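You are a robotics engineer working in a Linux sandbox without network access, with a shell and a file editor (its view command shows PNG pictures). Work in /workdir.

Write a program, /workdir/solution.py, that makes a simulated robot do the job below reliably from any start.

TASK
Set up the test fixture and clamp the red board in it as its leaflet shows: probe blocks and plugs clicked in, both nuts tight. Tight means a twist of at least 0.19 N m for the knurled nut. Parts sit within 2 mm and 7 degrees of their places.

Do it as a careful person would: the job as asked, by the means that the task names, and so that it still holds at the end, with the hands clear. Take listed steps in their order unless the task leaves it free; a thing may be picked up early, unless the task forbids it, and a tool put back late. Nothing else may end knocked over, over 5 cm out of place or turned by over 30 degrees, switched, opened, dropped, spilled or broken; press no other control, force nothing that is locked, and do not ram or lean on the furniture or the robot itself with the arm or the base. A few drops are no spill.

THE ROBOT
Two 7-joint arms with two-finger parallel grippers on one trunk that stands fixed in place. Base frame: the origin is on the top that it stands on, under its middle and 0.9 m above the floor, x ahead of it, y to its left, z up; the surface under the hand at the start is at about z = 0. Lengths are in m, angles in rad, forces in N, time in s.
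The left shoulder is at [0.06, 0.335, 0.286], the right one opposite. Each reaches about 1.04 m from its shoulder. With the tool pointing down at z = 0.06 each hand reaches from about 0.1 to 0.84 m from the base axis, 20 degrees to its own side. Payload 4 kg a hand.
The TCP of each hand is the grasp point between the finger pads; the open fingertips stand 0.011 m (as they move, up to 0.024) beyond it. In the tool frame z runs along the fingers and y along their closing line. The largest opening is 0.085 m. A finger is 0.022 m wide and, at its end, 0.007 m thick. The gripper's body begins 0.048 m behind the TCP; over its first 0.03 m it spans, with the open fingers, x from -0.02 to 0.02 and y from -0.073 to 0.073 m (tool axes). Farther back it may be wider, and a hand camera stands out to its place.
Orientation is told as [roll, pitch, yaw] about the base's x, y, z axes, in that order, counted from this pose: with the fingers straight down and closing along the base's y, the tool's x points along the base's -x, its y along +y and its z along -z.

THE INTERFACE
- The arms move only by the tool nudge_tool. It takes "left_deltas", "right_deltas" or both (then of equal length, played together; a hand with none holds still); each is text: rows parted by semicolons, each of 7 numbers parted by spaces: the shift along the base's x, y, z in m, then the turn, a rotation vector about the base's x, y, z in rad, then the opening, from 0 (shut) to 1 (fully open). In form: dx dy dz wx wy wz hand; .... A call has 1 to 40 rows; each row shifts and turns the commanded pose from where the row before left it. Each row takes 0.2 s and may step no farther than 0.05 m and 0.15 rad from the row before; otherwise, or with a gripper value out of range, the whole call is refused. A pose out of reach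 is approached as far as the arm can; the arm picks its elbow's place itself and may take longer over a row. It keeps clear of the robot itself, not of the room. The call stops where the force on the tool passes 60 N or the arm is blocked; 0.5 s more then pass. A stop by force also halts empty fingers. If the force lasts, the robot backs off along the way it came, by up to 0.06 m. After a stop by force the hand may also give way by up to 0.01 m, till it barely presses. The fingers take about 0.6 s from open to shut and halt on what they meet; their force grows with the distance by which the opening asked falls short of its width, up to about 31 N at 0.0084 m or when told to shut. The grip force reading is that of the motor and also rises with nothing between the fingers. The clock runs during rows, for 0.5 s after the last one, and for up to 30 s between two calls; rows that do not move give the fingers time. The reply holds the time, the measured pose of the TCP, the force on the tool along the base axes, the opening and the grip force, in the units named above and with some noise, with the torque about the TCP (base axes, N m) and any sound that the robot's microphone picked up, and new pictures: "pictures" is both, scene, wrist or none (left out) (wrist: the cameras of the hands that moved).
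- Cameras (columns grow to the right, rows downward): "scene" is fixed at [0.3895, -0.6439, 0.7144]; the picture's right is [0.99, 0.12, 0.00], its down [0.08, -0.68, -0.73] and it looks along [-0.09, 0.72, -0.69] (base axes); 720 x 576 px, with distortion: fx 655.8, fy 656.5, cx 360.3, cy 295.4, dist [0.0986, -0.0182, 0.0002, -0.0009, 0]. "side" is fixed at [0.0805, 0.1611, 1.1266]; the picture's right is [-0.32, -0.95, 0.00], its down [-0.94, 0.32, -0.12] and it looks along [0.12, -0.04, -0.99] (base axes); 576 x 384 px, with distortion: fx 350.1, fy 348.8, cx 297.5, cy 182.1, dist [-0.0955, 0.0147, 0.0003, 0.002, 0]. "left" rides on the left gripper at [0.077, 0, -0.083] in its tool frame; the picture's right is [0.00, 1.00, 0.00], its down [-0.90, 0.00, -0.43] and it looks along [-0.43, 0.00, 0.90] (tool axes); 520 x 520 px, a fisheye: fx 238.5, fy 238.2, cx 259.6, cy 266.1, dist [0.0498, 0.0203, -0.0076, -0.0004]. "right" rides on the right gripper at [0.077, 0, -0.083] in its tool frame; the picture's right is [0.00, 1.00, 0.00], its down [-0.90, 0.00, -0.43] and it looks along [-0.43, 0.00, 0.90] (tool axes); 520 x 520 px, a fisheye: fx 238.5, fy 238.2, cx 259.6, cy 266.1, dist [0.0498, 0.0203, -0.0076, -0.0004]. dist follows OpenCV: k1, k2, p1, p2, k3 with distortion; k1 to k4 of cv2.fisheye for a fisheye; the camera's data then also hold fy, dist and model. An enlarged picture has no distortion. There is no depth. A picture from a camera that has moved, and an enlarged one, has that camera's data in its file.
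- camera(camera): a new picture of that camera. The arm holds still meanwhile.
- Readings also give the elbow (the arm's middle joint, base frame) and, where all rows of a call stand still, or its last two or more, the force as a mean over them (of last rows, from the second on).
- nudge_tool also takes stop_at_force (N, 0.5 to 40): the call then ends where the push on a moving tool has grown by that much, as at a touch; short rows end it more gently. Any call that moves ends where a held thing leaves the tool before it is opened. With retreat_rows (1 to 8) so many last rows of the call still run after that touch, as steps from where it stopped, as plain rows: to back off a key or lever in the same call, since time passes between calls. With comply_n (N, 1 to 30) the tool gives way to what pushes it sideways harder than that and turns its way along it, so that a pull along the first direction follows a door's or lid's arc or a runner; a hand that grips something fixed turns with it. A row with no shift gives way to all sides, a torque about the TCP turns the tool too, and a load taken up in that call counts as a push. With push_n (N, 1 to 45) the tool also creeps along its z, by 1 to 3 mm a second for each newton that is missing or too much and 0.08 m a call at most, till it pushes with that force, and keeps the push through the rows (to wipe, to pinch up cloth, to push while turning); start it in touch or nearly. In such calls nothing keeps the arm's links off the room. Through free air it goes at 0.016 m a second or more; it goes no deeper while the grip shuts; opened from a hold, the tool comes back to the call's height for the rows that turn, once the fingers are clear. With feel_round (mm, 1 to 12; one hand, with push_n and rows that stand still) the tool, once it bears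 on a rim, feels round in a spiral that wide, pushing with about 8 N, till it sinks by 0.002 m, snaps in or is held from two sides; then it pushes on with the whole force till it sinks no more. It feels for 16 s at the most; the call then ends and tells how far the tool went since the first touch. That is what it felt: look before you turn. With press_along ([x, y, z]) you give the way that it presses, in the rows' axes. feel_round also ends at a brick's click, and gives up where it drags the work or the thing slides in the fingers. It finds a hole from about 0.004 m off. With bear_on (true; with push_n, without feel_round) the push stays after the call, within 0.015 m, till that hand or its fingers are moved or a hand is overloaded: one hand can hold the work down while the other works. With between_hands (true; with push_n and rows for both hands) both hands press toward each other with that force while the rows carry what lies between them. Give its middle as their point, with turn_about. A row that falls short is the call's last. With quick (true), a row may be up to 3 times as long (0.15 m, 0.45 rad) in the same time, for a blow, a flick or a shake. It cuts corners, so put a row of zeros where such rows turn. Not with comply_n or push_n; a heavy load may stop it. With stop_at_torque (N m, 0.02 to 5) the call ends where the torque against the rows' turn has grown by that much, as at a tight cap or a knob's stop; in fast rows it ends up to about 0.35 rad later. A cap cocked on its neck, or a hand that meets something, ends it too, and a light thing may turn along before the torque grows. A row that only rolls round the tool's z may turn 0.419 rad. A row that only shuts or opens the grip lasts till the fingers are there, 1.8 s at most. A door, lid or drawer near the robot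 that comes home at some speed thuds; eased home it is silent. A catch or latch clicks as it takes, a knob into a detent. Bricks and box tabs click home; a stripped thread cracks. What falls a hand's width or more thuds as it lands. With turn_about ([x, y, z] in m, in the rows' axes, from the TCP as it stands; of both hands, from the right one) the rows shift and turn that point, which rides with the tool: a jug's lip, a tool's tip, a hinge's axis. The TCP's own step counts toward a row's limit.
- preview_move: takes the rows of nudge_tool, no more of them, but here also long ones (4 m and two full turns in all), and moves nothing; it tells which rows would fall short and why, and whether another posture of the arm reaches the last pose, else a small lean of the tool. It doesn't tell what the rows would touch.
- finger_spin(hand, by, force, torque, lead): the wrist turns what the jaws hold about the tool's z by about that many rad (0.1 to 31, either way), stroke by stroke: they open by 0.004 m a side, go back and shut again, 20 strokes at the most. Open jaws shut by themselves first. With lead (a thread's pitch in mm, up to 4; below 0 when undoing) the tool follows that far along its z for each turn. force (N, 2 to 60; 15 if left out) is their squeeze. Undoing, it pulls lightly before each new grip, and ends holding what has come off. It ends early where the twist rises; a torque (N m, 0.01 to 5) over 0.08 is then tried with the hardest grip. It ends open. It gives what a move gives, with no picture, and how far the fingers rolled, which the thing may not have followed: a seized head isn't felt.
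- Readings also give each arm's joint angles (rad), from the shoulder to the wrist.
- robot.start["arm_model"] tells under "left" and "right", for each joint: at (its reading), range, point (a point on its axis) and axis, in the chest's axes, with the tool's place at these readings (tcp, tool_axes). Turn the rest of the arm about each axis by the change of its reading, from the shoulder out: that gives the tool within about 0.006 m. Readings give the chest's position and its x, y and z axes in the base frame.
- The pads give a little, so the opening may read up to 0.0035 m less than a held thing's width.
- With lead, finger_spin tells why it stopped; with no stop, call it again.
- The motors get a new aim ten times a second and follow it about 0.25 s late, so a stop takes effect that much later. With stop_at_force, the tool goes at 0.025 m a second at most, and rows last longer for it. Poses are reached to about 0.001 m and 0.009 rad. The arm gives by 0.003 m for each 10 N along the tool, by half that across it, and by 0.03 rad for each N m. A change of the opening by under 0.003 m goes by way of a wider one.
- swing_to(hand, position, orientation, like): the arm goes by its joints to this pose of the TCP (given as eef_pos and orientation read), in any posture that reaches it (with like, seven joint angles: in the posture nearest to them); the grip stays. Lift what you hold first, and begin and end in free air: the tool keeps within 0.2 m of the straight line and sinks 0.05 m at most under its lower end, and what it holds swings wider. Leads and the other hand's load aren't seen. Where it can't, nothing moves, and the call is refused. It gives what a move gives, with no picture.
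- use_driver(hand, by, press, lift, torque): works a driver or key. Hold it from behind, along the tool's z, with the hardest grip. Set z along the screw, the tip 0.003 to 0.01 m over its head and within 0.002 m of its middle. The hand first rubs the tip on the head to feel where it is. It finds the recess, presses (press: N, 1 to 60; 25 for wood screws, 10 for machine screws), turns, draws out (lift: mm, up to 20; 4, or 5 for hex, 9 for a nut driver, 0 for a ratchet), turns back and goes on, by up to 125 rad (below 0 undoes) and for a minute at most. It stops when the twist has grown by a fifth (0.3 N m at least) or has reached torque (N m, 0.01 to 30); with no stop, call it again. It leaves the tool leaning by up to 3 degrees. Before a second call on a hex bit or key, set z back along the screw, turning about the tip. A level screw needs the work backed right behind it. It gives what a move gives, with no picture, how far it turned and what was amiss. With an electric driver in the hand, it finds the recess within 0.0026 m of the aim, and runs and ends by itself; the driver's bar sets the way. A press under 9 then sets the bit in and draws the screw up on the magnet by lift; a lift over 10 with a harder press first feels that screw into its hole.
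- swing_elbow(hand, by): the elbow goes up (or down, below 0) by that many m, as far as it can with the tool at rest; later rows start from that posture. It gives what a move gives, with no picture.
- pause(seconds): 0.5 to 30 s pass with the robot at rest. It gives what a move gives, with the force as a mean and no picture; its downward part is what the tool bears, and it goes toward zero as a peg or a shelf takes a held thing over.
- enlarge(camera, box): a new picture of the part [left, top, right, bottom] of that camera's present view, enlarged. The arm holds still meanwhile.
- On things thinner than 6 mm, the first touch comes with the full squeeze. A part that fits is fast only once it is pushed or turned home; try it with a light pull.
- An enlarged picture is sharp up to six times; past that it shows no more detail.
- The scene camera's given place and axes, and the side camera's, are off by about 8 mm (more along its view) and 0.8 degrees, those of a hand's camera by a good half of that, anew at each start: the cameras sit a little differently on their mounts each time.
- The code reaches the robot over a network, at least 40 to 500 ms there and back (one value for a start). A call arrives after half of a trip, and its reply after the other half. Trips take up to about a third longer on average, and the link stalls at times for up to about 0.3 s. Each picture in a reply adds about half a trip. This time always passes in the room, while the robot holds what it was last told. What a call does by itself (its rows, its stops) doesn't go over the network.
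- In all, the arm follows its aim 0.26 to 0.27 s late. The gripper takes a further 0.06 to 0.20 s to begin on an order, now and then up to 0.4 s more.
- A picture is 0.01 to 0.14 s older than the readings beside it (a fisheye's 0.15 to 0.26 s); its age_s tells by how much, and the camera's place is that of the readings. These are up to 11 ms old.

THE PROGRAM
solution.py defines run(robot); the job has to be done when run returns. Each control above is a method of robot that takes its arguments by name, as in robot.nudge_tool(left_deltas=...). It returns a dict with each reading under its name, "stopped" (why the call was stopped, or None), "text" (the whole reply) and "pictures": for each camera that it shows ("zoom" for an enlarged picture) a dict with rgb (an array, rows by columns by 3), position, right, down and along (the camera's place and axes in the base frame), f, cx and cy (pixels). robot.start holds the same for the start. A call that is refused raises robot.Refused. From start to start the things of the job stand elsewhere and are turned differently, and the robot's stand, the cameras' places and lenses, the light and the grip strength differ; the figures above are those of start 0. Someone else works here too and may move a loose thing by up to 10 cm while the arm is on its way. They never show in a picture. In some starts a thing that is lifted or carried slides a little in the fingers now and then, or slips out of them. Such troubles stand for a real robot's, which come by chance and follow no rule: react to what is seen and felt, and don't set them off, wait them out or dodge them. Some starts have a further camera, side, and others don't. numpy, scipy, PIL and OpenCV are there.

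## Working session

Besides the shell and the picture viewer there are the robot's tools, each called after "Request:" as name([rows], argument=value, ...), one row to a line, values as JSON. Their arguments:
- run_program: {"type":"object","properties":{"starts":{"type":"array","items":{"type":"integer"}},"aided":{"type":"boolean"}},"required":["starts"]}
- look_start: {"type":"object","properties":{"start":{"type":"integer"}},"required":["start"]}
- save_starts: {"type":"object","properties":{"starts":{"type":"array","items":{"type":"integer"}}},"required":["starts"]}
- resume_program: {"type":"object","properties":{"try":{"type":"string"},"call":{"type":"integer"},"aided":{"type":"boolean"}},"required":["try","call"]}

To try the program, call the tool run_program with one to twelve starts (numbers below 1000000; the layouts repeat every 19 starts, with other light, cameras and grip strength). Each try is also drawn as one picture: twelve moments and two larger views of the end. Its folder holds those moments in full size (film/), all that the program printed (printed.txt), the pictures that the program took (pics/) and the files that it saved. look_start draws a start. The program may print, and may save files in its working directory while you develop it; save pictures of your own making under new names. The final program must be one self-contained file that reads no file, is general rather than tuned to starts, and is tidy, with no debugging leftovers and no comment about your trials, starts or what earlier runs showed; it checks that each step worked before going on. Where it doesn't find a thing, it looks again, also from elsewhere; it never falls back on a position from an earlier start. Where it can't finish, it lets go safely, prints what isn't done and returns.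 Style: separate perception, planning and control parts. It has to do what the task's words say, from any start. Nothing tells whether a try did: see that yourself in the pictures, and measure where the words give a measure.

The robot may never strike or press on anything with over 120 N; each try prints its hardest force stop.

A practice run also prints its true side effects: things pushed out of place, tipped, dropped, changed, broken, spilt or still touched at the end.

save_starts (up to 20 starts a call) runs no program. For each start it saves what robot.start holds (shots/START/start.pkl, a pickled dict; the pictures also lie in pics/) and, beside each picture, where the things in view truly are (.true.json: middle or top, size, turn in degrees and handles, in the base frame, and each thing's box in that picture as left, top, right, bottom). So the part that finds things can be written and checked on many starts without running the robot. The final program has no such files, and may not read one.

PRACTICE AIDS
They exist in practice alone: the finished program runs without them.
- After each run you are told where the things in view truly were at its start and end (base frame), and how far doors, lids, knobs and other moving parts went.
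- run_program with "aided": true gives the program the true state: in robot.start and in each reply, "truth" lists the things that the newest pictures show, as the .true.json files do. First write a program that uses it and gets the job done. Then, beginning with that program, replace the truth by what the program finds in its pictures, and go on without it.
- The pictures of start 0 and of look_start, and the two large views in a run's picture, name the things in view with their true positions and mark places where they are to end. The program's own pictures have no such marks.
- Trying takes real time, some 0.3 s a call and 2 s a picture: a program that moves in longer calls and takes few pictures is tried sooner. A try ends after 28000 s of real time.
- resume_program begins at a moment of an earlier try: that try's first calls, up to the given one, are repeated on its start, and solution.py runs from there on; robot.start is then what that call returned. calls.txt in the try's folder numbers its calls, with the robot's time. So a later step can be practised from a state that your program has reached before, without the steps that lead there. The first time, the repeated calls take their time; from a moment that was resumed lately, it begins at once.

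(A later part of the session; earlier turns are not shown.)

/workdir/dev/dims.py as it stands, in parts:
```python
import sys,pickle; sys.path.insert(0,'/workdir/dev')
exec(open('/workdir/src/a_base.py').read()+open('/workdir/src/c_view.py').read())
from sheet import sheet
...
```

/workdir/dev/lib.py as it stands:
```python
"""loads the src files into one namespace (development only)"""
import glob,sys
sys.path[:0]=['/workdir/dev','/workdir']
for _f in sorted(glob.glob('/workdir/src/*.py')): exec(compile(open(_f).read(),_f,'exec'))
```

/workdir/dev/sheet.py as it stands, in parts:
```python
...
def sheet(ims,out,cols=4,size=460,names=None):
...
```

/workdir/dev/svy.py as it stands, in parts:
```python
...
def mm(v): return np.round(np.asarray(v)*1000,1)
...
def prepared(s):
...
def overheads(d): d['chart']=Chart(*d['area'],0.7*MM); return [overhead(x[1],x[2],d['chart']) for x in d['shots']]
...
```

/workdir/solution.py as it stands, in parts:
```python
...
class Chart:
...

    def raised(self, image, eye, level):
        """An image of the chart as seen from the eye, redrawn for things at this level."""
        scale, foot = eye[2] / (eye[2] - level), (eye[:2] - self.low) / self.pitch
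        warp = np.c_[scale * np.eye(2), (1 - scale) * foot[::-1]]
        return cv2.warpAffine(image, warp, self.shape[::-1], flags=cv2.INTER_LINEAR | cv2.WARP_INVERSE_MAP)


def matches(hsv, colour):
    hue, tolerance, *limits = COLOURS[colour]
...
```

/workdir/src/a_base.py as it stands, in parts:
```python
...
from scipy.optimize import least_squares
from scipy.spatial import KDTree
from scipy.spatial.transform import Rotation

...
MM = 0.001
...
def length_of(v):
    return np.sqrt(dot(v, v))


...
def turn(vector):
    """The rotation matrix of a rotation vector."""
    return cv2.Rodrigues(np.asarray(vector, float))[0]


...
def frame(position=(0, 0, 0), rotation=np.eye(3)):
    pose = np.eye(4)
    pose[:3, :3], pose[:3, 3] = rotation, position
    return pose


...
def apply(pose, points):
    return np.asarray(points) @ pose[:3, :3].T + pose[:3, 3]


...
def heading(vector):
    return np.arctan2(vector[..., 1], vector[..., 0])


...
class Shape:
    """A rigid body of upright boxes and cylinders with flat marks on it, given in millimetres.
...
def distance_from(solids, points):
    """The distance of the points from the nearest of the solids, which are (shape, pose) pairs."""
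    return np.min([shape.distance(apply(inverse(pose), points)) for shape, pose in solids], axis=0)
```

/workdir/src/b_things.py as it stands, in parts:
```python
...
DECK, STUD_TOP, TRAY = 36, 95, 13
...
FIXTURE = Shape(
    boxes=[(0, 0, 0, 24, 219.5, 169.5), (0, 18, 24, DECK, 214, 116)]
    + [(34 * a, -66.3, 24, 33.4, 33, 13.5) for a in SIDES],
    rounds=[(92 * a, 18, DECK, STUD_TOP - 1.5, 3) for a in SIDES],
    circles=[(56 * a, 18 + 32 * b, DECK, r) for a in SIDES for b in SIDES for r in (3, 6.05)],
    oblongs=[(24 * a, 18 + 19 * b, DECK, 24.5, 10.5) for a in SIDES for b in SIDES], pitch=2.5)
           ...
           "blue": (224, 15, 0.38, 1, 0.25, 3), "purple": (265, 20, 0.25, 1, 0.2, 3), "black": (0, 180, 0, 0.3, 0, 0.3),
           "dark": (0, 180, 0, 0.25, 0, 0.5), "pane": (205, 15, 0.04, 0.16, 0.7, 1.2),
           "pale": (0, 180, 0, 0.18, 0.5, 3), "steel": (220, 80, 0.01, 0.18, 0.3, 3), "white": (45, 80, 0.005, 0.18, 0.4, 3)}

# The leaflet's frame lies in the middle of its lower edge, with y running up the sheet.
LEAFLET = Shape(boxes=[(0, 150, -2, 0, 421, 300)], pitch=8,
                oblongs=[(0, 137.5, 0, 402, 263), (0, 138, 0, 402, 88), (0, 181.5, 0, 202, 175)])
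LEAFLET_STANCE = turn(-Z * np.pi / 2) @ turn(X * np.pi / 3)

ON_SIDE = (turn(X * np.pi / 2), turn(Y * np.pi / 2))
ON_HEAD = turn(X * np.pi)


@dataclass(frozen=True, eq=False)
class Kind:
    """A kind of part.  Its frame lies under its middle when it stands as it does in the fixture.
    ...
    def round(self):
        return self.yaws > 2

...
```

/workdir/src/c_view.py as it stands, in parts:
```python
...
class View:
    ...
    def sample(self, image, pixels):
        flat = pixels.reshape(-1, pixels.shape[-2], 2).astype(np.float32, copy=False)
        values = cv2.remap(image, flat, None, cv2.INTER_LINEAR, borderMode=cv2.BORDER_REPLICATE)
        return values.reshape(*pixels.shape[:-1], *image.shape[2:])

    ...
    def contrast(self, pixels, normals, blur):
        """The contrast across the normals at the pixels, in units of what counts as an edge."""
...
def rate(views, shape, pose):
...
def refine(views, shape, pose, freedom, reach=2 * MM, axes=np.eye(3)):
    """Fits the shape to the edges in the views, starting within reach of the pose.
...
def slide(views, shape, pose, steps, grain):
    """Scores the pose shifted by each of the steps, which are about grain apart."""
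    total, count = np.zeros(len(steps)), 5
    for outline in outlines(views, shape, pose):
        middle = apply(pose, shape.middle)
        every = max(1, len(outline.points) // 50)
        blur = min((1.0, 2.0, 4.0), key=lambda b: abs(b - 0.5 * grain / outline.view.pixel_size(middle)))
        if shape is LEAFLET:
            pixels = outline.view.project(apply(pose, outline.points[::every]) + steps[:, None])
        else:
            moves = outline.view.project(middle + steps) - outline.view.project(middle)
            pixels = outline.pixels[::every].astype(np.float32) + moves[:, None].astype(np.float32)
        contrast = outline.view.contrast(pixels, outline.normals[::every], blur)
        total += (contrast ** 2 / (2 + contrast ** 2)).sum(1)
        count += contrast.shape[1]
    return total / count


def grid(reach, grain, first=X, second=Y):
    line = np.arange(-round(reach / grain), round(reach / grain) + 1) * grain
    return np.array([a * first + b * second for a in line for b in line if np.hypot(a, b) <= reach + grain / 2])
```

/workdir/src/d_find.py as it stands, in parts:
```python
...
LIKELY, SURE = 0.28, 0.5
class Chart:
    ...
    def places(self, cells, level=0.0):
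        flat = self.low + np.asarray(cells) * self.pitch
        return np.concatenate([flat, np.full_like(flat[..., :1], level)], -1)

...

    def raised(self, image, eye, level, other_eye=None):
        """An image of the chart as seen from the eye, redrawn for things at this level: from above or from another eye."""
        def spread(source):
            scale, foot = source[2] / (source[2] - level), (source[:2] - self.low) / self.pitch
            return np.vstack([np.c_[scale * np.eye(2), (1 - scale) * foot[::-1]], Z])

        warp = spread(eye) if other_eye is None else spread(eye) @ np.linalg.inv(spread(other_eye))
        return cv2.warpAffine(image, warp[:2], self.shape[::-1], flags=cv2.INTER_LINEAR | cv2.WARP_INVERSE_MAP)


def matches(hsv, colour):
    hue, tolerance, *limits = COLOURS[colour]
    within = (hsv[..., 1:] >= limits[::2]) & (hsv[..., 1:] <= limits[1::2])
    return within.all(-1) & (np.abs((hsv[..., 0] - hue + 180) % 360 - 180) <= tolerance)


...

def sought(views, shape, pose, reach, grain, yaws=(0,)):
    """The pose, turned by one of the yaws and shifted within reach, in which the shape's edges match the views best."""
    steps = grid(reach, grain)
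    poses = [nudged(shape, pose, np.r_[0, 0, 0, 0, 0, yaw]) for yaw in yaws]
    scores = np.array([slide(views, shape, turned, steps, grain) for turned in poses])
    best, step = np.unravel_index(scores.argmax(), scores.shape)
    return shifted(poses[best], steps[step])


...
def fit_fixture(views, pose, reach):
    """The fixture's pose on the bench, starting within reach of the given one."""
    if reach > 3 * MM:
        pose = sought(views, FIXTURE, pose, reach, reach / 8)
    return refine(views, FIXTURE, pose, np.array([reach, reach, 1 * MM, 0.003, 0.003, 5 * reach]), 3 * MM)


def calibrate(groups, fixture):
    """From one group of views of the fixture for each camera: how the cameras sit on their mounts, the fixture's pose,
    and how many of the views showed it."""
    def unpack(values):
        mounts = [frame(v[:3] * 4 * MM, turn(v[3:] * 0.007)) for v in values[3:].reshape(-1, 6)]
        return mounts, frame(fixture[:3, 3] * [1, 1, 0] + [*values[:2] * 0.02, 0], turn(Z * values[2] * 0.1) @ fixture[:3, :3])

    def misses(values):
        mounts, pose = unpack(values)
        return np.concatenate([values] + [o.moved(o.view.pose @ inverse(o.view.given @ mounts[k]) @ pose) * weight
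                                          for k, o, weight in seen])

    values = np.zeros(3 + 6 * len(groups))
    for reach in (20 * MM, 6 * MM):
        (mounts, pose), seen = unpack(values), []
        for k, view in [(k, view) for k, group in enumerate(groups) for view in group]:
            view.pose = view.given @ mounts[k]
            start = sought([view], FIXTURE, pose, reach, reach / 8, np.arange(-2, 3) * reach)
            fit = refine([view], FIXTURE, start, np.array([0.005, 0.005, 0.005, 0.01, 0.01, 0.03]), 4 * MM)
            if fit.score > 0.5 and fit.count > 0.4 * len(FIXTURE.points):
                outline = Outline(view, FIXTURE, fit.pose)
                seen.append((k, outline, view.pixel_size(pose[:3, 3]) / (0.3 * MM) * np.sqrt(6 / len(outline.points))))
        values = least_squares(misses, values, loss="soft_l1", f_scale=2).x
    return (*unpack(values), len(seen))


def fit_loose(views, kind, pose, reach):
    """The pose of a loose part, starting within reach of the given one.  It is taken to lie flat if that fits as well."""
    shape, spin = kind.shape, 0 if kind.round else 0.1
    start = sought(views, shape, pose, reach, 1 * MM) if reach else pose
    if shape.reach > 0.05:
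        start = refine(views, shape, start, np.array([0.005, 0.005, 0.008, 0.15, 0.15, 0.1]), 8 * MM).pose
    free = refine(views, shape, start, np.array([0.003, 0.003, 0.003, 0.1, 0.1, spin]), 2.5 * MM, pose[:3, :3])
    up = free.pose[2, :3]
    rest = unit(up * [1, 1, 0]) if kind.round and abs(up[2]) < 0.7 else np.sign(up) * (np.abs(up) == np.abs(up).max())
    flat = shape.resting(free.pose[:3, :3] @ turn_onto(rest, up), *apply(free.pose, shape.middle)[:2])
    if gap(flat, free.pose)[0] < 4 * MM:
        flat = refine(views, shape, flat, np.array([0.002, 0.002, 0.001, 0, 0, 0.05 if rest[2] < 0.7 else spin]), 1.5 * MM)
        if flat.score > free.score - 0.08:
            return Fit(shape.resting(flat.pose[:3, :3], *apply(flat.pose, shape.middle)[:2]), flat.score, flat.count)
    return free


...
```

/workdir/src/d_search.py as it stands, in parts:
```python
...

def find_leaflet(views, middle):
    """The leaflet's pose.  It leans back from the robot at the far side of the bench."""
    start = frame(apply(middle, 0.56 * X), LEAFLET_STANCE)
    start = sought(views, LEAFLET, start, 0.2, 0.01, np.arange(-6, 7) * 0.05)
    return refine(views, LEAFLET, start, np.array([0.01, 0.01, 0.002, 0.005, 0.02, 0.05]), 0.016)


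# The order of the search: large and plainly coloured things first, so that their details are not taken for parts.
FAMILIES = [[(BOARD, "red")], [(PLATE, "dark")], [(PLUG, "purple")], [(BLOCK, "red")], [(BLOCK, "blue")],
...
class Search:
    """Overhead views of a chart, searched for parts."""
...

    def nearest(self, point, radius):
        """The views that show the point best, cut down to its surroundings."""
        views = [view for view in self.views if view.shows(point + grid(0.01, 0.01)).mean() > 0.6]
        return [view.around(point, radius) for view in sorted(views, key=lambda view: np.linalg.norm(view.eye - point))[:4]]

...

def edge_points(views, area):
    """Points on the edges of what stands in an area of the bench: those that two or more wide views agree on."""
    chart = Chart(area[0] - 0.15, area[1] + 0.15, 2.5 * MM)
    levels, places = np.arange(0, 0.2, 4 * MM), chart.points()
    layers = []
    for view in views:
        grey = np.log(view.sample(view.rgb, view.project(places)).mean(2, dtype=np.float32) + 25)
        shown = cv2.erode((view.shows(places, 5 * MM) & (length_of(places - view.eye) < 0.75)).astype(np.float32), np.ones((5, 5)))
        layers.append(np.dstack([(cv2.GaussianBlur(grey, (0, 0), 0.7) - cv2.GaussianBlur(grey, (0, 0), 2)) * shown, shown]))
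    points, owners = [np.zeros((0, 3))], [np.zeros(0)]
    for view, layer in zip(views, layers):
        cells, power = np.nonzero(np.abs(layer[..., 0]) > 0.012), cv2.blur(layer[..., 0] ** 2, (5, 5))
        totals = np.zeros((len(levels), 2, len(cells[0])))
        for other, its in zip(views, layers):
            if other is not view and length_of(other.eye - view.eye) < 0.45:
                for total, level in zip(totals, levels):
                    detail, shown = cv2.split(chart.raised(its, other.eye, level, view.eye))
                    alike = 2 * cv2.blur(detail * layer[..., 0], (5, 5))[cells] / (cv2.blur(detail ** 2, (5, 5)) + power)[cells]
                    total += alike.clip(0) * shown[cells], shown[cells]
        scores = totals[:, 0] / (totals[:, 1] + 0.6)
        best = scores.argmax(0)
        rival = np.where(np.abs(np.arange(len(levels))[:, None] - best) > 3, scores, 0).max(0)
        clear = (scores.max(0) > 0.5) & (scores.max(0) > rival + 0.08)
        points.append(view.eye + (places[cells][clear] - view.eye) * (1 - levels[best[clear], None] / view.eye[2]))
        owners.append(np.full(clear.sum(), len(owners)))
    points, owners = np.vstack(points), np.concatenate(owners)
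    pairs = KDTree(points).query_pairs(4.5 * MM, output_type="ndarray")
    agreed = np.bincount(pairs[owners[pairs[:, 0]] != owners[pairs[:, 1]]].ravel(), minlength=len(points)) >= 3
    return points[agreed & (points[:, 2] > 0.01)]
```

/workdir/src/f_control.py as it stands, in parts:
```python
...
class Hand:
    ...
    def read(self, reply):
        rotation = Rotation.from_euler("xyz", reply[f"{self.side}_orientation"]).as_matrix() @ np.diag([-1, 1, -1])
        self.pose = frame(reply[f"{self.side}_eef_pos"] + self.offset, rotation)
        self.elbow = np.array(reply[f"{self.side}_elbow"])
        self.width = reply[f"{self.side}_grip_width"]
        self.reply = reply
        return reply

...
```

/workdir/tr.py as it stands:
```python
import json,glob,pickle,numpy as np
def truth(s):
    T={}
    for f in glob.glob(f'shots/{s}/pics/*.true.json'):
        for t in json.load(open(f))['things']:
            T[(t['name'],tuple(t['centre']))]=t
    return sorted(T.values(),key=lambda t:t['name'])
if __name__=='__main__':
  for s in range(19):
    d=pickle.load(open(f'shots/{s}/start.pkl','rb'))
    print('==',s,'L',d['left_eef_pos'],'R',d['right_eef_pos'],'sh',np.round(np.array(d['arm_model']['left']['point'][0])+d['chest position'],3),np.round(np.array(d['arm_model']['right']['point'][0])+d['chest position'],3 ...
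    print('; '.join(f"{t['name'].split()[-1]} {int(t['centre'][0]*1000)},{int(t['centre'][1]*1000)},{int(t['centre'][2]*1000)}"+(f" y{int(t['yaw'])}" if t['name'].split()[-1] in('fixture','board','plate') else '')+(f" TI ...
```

View /workdir/dev/a.png

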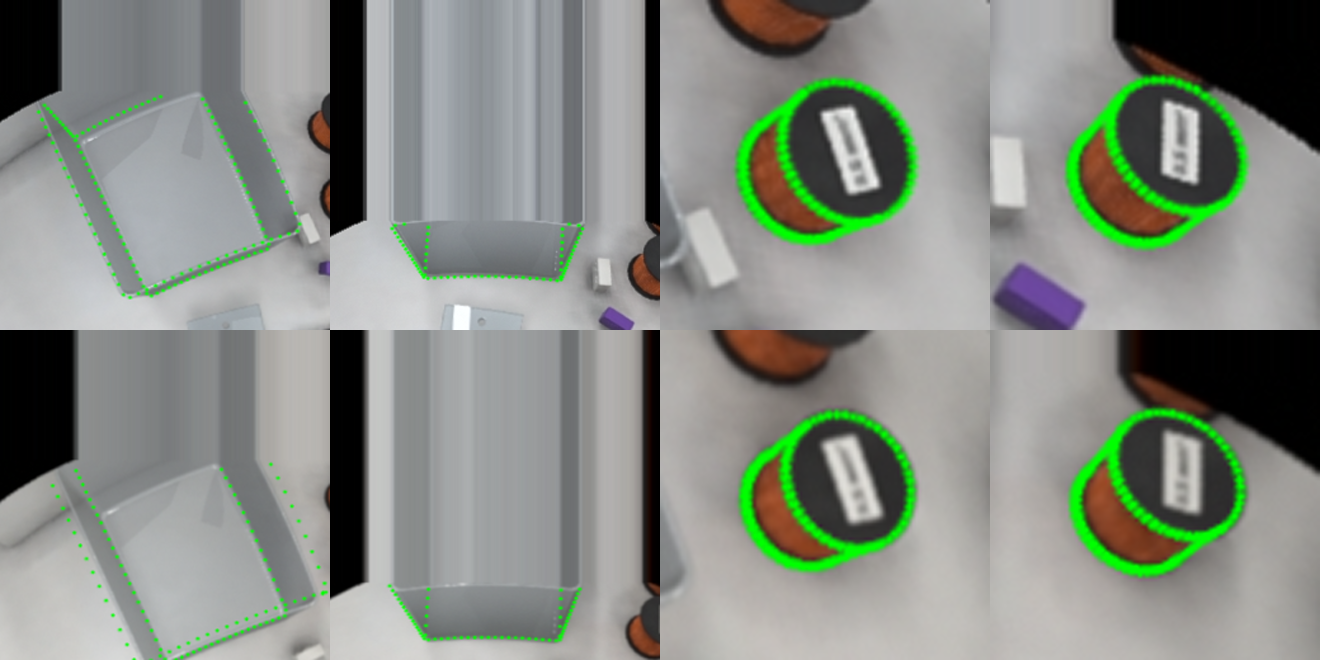

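```bash
cd /workdir && mkdir -p bak && cp -r src bak/src_2200 && python3 - <<'E'
p='/workdir/src/d_search.py'; s=open(p).read()
s=s[:s.index('\n\ndef edge_points(')]
a=s.index('def find_leaflet('); b=s.index('# The order of the search')
s=s[:a]+'''def find_furnishings(views, middle):
    """The things that stand round the work, as (shape, pose) pairs."""
    found = []
    for shape, place, stance, reach in FURNISHINGS:
        start, steps = frame(apply(middle, place), stance), grid(reach, 0.008)
        for other, pose in found:
            if other is shape:
                steps = steps[length_of(start[:3, 3] + steps - pose[:3, 3]) > 1.5 * shape.reach]
        start = sought(views, shape, start, steps, 0.008, np.arange(-6, 7) * 0.05 if shape is not SPOOL else [0])
        fit = refine(views, shape, start, np.array([0.01, 0.01, 0.001, 0.002, 0.01, 0.05]), 0.014)
        if fit.score > LIKELY:
            found.append((shape, fit.pose))
    return found


'''+s[b:]
s=s.replace('''    def nearest(self''','''    def share(self, colour, level):
        """For each place of the chart, the share of the views in which it has the colour if it lies at this level."""
        total = sum(self.chart.raised(np.dstack([matches(hsv, colour) * weight, weight]), eye, level)
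                    for eye, hsv, _, _, weight in self.layers)
        return total[..., 0] / (total[..., 1] + 0.01)

    def trays(self):
        """The low, dark trays as (shape, pose) pairs."""
        mask = (self.share("tray", TRAY * MM) > 0.7).astype(np.uint8)
        mask = cv2.morphologyEx(cv2.morphologyEx(mask, cv2.MORPH_CLOSE, np.ones((5, 5))), cv2.MORPH_OPEN, np.ones((21, 21)))
        for contour in cv2.findContours(mask, cv2.RETR_EXTERNAL, cv2.CHAIN_APPROX_SIMPLE)[0]:
            middle, size, angle = cv2.minAreaRect(np.ascontiguousarray(contour[..., ::-1]))
            yield (Shape(boxes=[(0, 0, 0, TRAY, *np.array(size) * self.chart.pitch / MM)], pitch=50),
                   frame(self.chart.places(middle), turn(np.radians(angle) * Z)))

    def nearest(self''')
open(p,'w').write(s)
p='/workdir/src/d_find.py'; s=open(p).read()
a=s.index('    def raised('); b=s.index('def matches(')
s=s[:a]+'''    def raised(self, image, eye, level):
        """An image of the chart as seen from the eye, redrawn for things at this level."""
        scale, foot = eye[2] / (eye[2] - level), (eye[:2] - self.low) / self.pitch
        warp = np.c_[scale * np.eye(2), (1 - scale) * foot[::-1]]
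        return cv2.warpAffine(image, warp, self.shape[::-1], flags=cv2.INTER_LINEAR | cv2.WARP_INVERSE_MAP)


'''+s[b:]
s=s.replace('''def sought(views, shape, pose, reach, grain, yaws=(0,)):
    """The pose, turned by one of the yaws and shifted within reach, in which the shape's edges match the views best."""
    steps = grid(reach, grain)
''','''def sought(views, shape, pose, steps, grain, yaws=(0,)):
    """The pose, turned by one of the yaws and shifted by one of the steps, in which the shape matches the views best."""
''').replace("sought(views, FIXTURE, pose, reach, reach / 8)","sought(views, FIXTURE, pose, grid(reach, reach / 8), reach / 8)")
s=s.replace("sought([view], FIXTURE, pose, reach, reach / 8,","sought([view], FIXTURE, pose, grid(reach, reach / 8), reach / 8,")
s=s.replace("sought(views, shape, pose, reach, 1 * MM)","sought(views, shape, pose, grid(reach, 1 * MM), 1 * MM)")
open(p,'w').write(s)
p='/workdir/src/a_base.py'; s=open(p).read()
s=s.replace("from scipy.spatial import KDTree\n","")
open(p,'w').write(s)
p='/workdir/src/c_view.py'; s=open(p).read()
s=s.replace("        if shape is LEAFLET:\n","        if grain > 5 * MM:\n")
s=s.replace('''        contrast = outline.view.contrast(pixels, outline.normals[::every], blur)
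''','''        contrast = outline.view.contrast(pixels, outline.normals[::every], blur) * outline.view.sample(outline.view.filled, pixels)
''')
open(p,'w').write(s)
p='/workdir/src/b_things.py'; s=open(p).read()
a=s.index("# The leaflet's frame lies"); b=s.index('ON_SIDE = ')
s=s[:a]+'''# The leaflet's frame lies in the middle of its lower edge, with y running up the sheet.
LEAFLET = Shape(boxes=[(0, 150, -2, 0, 421, 300)], pitch=8,
                oblongs=[(0, 137.5, 0, 402, 263), (0, 138, 0, 402, 88), (0, 181.5, 0, 202, 175)])
BIN = Shape(panes=[(0, 0, 0, 102, 160, 204)], pitch=8)
SPOOL = Shape(rounds=[(0, 0, 0, 48, 30)], circles=[(0, 0, z, 30.2) for z in (3, 45)], pitch=4)

# What stands round the work, its stance, and about where it is sought: ahead of the robot and left of the fixture, in m.
FURNISHINGS = [(LEAFLET, (0.56, 0, 0), turn(-Z * np.pi / 2) @ turn(X * np.pi / 3), 0.2),
               (BIN, (0.38, -0.58, 0), np.eye(3), 0.15)] + [(SPOOL, (0.18, -0.56, 0), np.eye(3), 0.15)] * 2

'''+s[b:]
s=s.replace('''"pane": (205, 15, 0.04, 0.16, 0.7, 1.2),
''','''"pane": (205, 15, 0.04, 0.16, 0.7, 1.2),
           "tray": (220, 40, 0.03, 0.2, 0.15, 0.62),
''')
open(p,'w').write(s)
E
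cat > dev/t5.py <<'E'
from svy import *
import sys
from multiprocessing import Pool
cv2.setNumThreads(1)
def one(s):
    d=prepared(s); W=[x[1] for x in d['shots']]; t=time.time(); fy=d['fixture'][1,3]
    F=find_furnishings(W,frame(fy*Y)); t=time.time()-t
    ov=overheads(d)
    for v in ov: v.cover=v.cover+F+[(FIXTURE,d['fixture'])]
    T=list(Search(ov,d['chart']).trays()); pickle.dump([(sh.boxes,sh.panes,sh.rounds,p) for sh,p in F+T],open(f'dev/prep/clutter{s}.pkl','wb'))
    b=[p for sh,p in F if sh is BIN]; o=b[0][:3,3] if b else 0
    print(s,' '.join(f"{'LBS'[[LEAFLET,BIN,SPOOL].index(sh)]}{mm(p[:2,3]-(o[:2] if sh is SPOOL and b else [0,fy])).astype(int)}{rate(W,sh,p).score:.2f}" for sh,p in F),'| trays',' '.join(f"{mm(p[:2,3]-(o[:2] if b else 0)).astype(int)}{mm(np.sort(sh.boxes[0,4:])).astype(int)}" for sh,p in T),round(t),flush=True)
with Pool(2) as P: ims=P.map(one,list(map(int,sys.argv[1:])),1)
E
OMP_NUM_THREADS=1 python3 dev/t5.py $(seq 0 18) | tr -s ' '
```

```text
1 L[581 92]0.44 B[ 409 -527]0.40 S[-189 74]0.64 S[-209 -14]0.59 | trays [-52 792][147 205] [-144 221][63 81] 4
0 L[572 -39]0.46 B[ 410 -560]0.35 S[-189 79]0.63 S[-208 -10]0.52 | trays [-54 795][144 205] [-154 307][ 86 198] 4
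2 L[572 20]0.50 B[ 411 -557]0.37 S[-190 73]0.61 S[-212 -21]0.47 | trays [-55 791][147 205] [-143 287][ 84 197] 3
3 L[556 59]0.51 B[ 409 -549]0.43 S[-190 73]0.67 S[-209 -15]0.55 | trays [-53 792][147 207] [-144 226][77 81] 3
4 L[570 -53]0.43 B[ 409 -559]0.37 S[-190 76]0.66 S[-209 -14]0.53 | trays [-42 774][149 208] [-145 289][ 84 197] 4
5 L[574 -1]0.56 B[ 409 -558]0.45 S[-189 76]0.63 S[-210 -12]0.62 | trays [-55 794][147 205] [-139 233][58 75] 3
7 L[521 44]0.52 B[ 360 -559]0.43 S[-189 74]0.61 S[-210 -15]0.47 | trays [-56 795][147 205] [-143 288][ 86 195] 3
6 L[ 556 -107]0.52 B[ 410 -559]0.37 S[-189 76]0.66 S[-210 -13]0.51 | trays [-68 823][149 205] [-142 290][ 84 195] 4
8 L[575 58]0.51 B[ 409 -558]0.40 S[-190 75]0.65 S[-210 -13]0.54 | trays [-55 794][147 205] [-145 288][ 84 197] 4
9 L[543 67]0.54 B[ 409 -560]0.38 S[-189 78]0.63 S[-208 -10]0.54 | trays [-105 326][ 86 195] [-53 794][147 205] 4
10 L[ 455 -140]0.50 B[ 312 -578]0.53 S[-190 72]0.64 S[-210 -18]0.69 | trays [-56 789][147 207] [-184 206][90 94] 3
11 L[531 41]0.47 B[ 359 -556]0.49 S[-188 74]0.69 S[-210 -22]0.45 | trays [265 999][50 52] [-52 790][147 207] [-142 219][63 86] 4
13 L[569 -13]0.46 B[ 410 -558]0.40 S[-190 75]0.66 S[-211 -15]0.65 | trays [ 19 836][58 58] [-75 759][ 81 161] [-144 288][ 84 197] 3
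12 L[573 -36]0.44 B[ 409 -558]0.40 S[-190 76]0.68 S[-209 -12]0.49 | trays [-68 780][149 207] [-163 223][86 92] 4
14 L[587 -19]0.45 B[ 410 -559]0.43 S[-190 76]0.72 S[-210 -12]0.66 | trays [-64 255][63 79] [-56 795][147 205] 4
15 L[574 -99]0.52 B[ 411 -558]0.37 S[-190 76]0.61 S[-212 -15]0.46 | trays [-49 775][147 205] [-143 289][ 84 195] 3
16 L[549 63]0.44 B[ 409 -521]0.44 S[-189 77]0.62 S[-209 -12]0.58 | trays [-53 795][147 205] [-175 286][ 92 151] 5
17 L[564 115]0.49 B[ 410 -558]0.41 S[-189 76]0.66 S[-210 -14]0.65 | trays [-54 793][144 203] [-135 209][46 77] [-165 335][56 79] 4
18 L[448 10]0.49 B[ 312 -556]0.50 S[-189 75]0.67 | trays [274 972][ 96 128] [-54 788][150 208] [-142 287][ 88 199] 2
```

```bash
cd /workdir && python3 - <<'E'
p='/workdir/src/d_search.py'; s=open(p).read()
a=s.index('    def share(self'); b=s.index('    def nearest(self')
s=s[:a]+s[b:]
a=s.index('def find_furnishings('); b=s.index('# The order of the search')
s=s[:a]+'''def find_furnishings(views, middle, fixture):
    """The things that stand round the fixture, as (shape, pose) pairs."""
    found = [(FIXTURE, fixture)]
    for shape, place, stance, reach in FURNISHINGS:
        start, steps = frame(apply(middle, place), stance), grid(reach, 0.006)
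        steps = steps[distance_from(found, apply(start, shape.middle) + steps) > 0.4 * np.ptp(shape.hull, axis=0)[:2].min()]
        start = sought(views, shape, start, steps, 0.006, np.arange(-8, 9) * 0.04 if shape is not SPOOL else [0])
        fit = refine(views, shape, start, np.array([0.01, 0.01, 0.001, 0.002, 0.01, 0.05]), 0.01)
        if fit.score > LIKELY:
            found.append((shape, fit.pose))
    return found[1:]


'''+s[b:]
open(p,'w').write(s)
p='/workdir/src/b_things.py'; s=open(p).read()
s=s.replace('''           "tray": (220, 40, 0.03, 0.2, 0.15, 0.62),
''','')
a=s.index("\n# What stands round the work"); b=s.index('ON_SIDE = ')
s=s[:a]+'''LARGE_TRAY, SMALL_TRAY = (Shape(boxes=[(0, 0, 0, TRAY, *size)], pitch=6) for size in ((209, 149), (88, 199)))

# What stands round the work: about where it is sought (m ahead of the robot and left of the fixture), its stance and
# how far from there it may be.
FURNISHINGS = [(LEAFLET, (0.56, 0, 0), turn(-Z * np.pi / 2) @ turn(X * np.pi / 3), 0.2),
               (BIN, (0.38, -0.58, 0), np.eye(3), 0.15), *[(SPOOL, (0.18, -0.56, 0), np.eye(3), 0.15)] * 2,
               (LARGE_TRAY, (0.33, 0.24, 0), np.eye(3), 0.17), (SMALL_TRAY, (0.25, -0.27, 0), np.eye(3), 0.17)]

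'''+s[b:]
open(p,'w').write(s)
E
cat > dev/t5.py <<'E'
from svy import *
import sys
from multiprocessing import Pool
cv2.setNumThreads(1)
SH=[LEAFLET,BIN,SPOOL,LARGE_TRAY,SMALL_TRAY]
def one(s):
    d=prepared(s); W=[x[1] for x in d['shots']]; t=time.time(); fy=d['fixture'][1,3]
    F=find_furnishings(W,frame(fy*Y),d['fixture']); t=time.time()-t
    pickle.dump([(SH.index(sh),p) for sh,p in F],open(f'dev/prep/clutter{s}.pkl','wb'))
    b=[p for sh,p in F if sh is BIN]; o=b[0][:3,3] if b else 0
    print(s,' '.join(f"{'LBSTt'[SH.index(sh)]}"+(f"{mm(p[:3,3]-o*[1,1,0]).astype(int)}y{np.degrees(heading(p[:3,0])):.0f} " if SH.index(sh)>2 else '')+f"{rate(W,sh,p).score:.2f}" for sh,p in F),round(t),flush=True)
with Pool(2) as P: ims=P.map(one,list(map(int,sys.argv[1:])),1)
E
OMP_NUM_THREADS=1 python3 dev/t5.py $(seq 0 18) | tr -s ' '
```

```text
1 L0.45 B0.41 S0.65 S0.59 T[-54 793 -1]y-0 0.79 t[-145 285 -2]y0 0.61 11
0 L0.42 B0.36 S0.63 S0.52 T[-54 795 0]y-0 0.81 t[-156 306 -2]y4 0.73 11
2 L0.50 B0.38 S0.61 S0.44 T[-55 790 0]y0 0.83 t[-145 285 -2]y0 0.72 11
3 L0.53 B0.43 S0.67 S0.55 T[-54 792 0]y0 0.73 t[-145 284 -2]y0 0.61 11
5 L0.55 B0.45 S0.63 S0.62 T[-55 793 -1]y0 0.78 t[-132 297 -1]y-5 0.67 11
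4 L0.47 B0.37 S0.66 S0.52 T[-42 774 -1]y3 0.83 t[-145 288 -1]y-0 0.74 11
6 L0.52 B0.36 S0.66 S0.51 T[-68 824 0]y-1 0.84 t[-145 289 -2]y0 0.72 12
7 L0.52 B0.41 S0.61 S0.46 T[-55 796 0]y0 0.79 t[-146 288 -2]y0 0.83 12
9 L0.54 B0.38 S0.63 S0.54 T[-53 795 0]y-0 0.79 t[-105 325 -1]y-2 0.68 12
8 L0.51 B0.41 S0.65 S0.54 T[-54 793 -1]y0 0.83 t[-145 287 -1]y-0 0.75 13
10 L0.50 B0.55 S0.64 S0.69 T[-56 788 -1]y0 0.66 t[-163 281 0]y-15 0.33 11
11 L0.39 B0.49 S0.69 S0.47 T[-53 791 0]y-0 0.78 t[-144 286 0]y0 0.74 11
12 L0.44 B0.40 S0.68 S0.49 T[-68 780 0]y3 0.81 t[-169 273 -1]y4 0.66 12
13 L0.45 B0.40 S0.66 S0.65 T[-54 792 -1]y0 0.75 t[-144 287 -1]y-0 0.76 11
15 L0.54 B0.36 S0.61 S0.49 T[-48 774 0]y-0 0.80 t[-146 288 -2]y0 0.75 11
14 L0.46 B0.43 S0.72 S0.66 T[-55 793 -1]y0 0.81 t[-57 320 -2]y-6 0.72 12
16 L0.46 B0.44 S0.62 S0.58 T[-54 794 -1]y-0 0.78 t[-193 271 -1]y-26 0.64 11
17 L0.54 B0.41 S0.66 S0.65 T[-54 793 -1]y0 0.78 t[-159 265 0]y5 0.67 11
18 L0.50 B0.50 S0.67 T[-55 788 -1]y-3 0.70 t[-147 285 -1]y0 0.81 9
```

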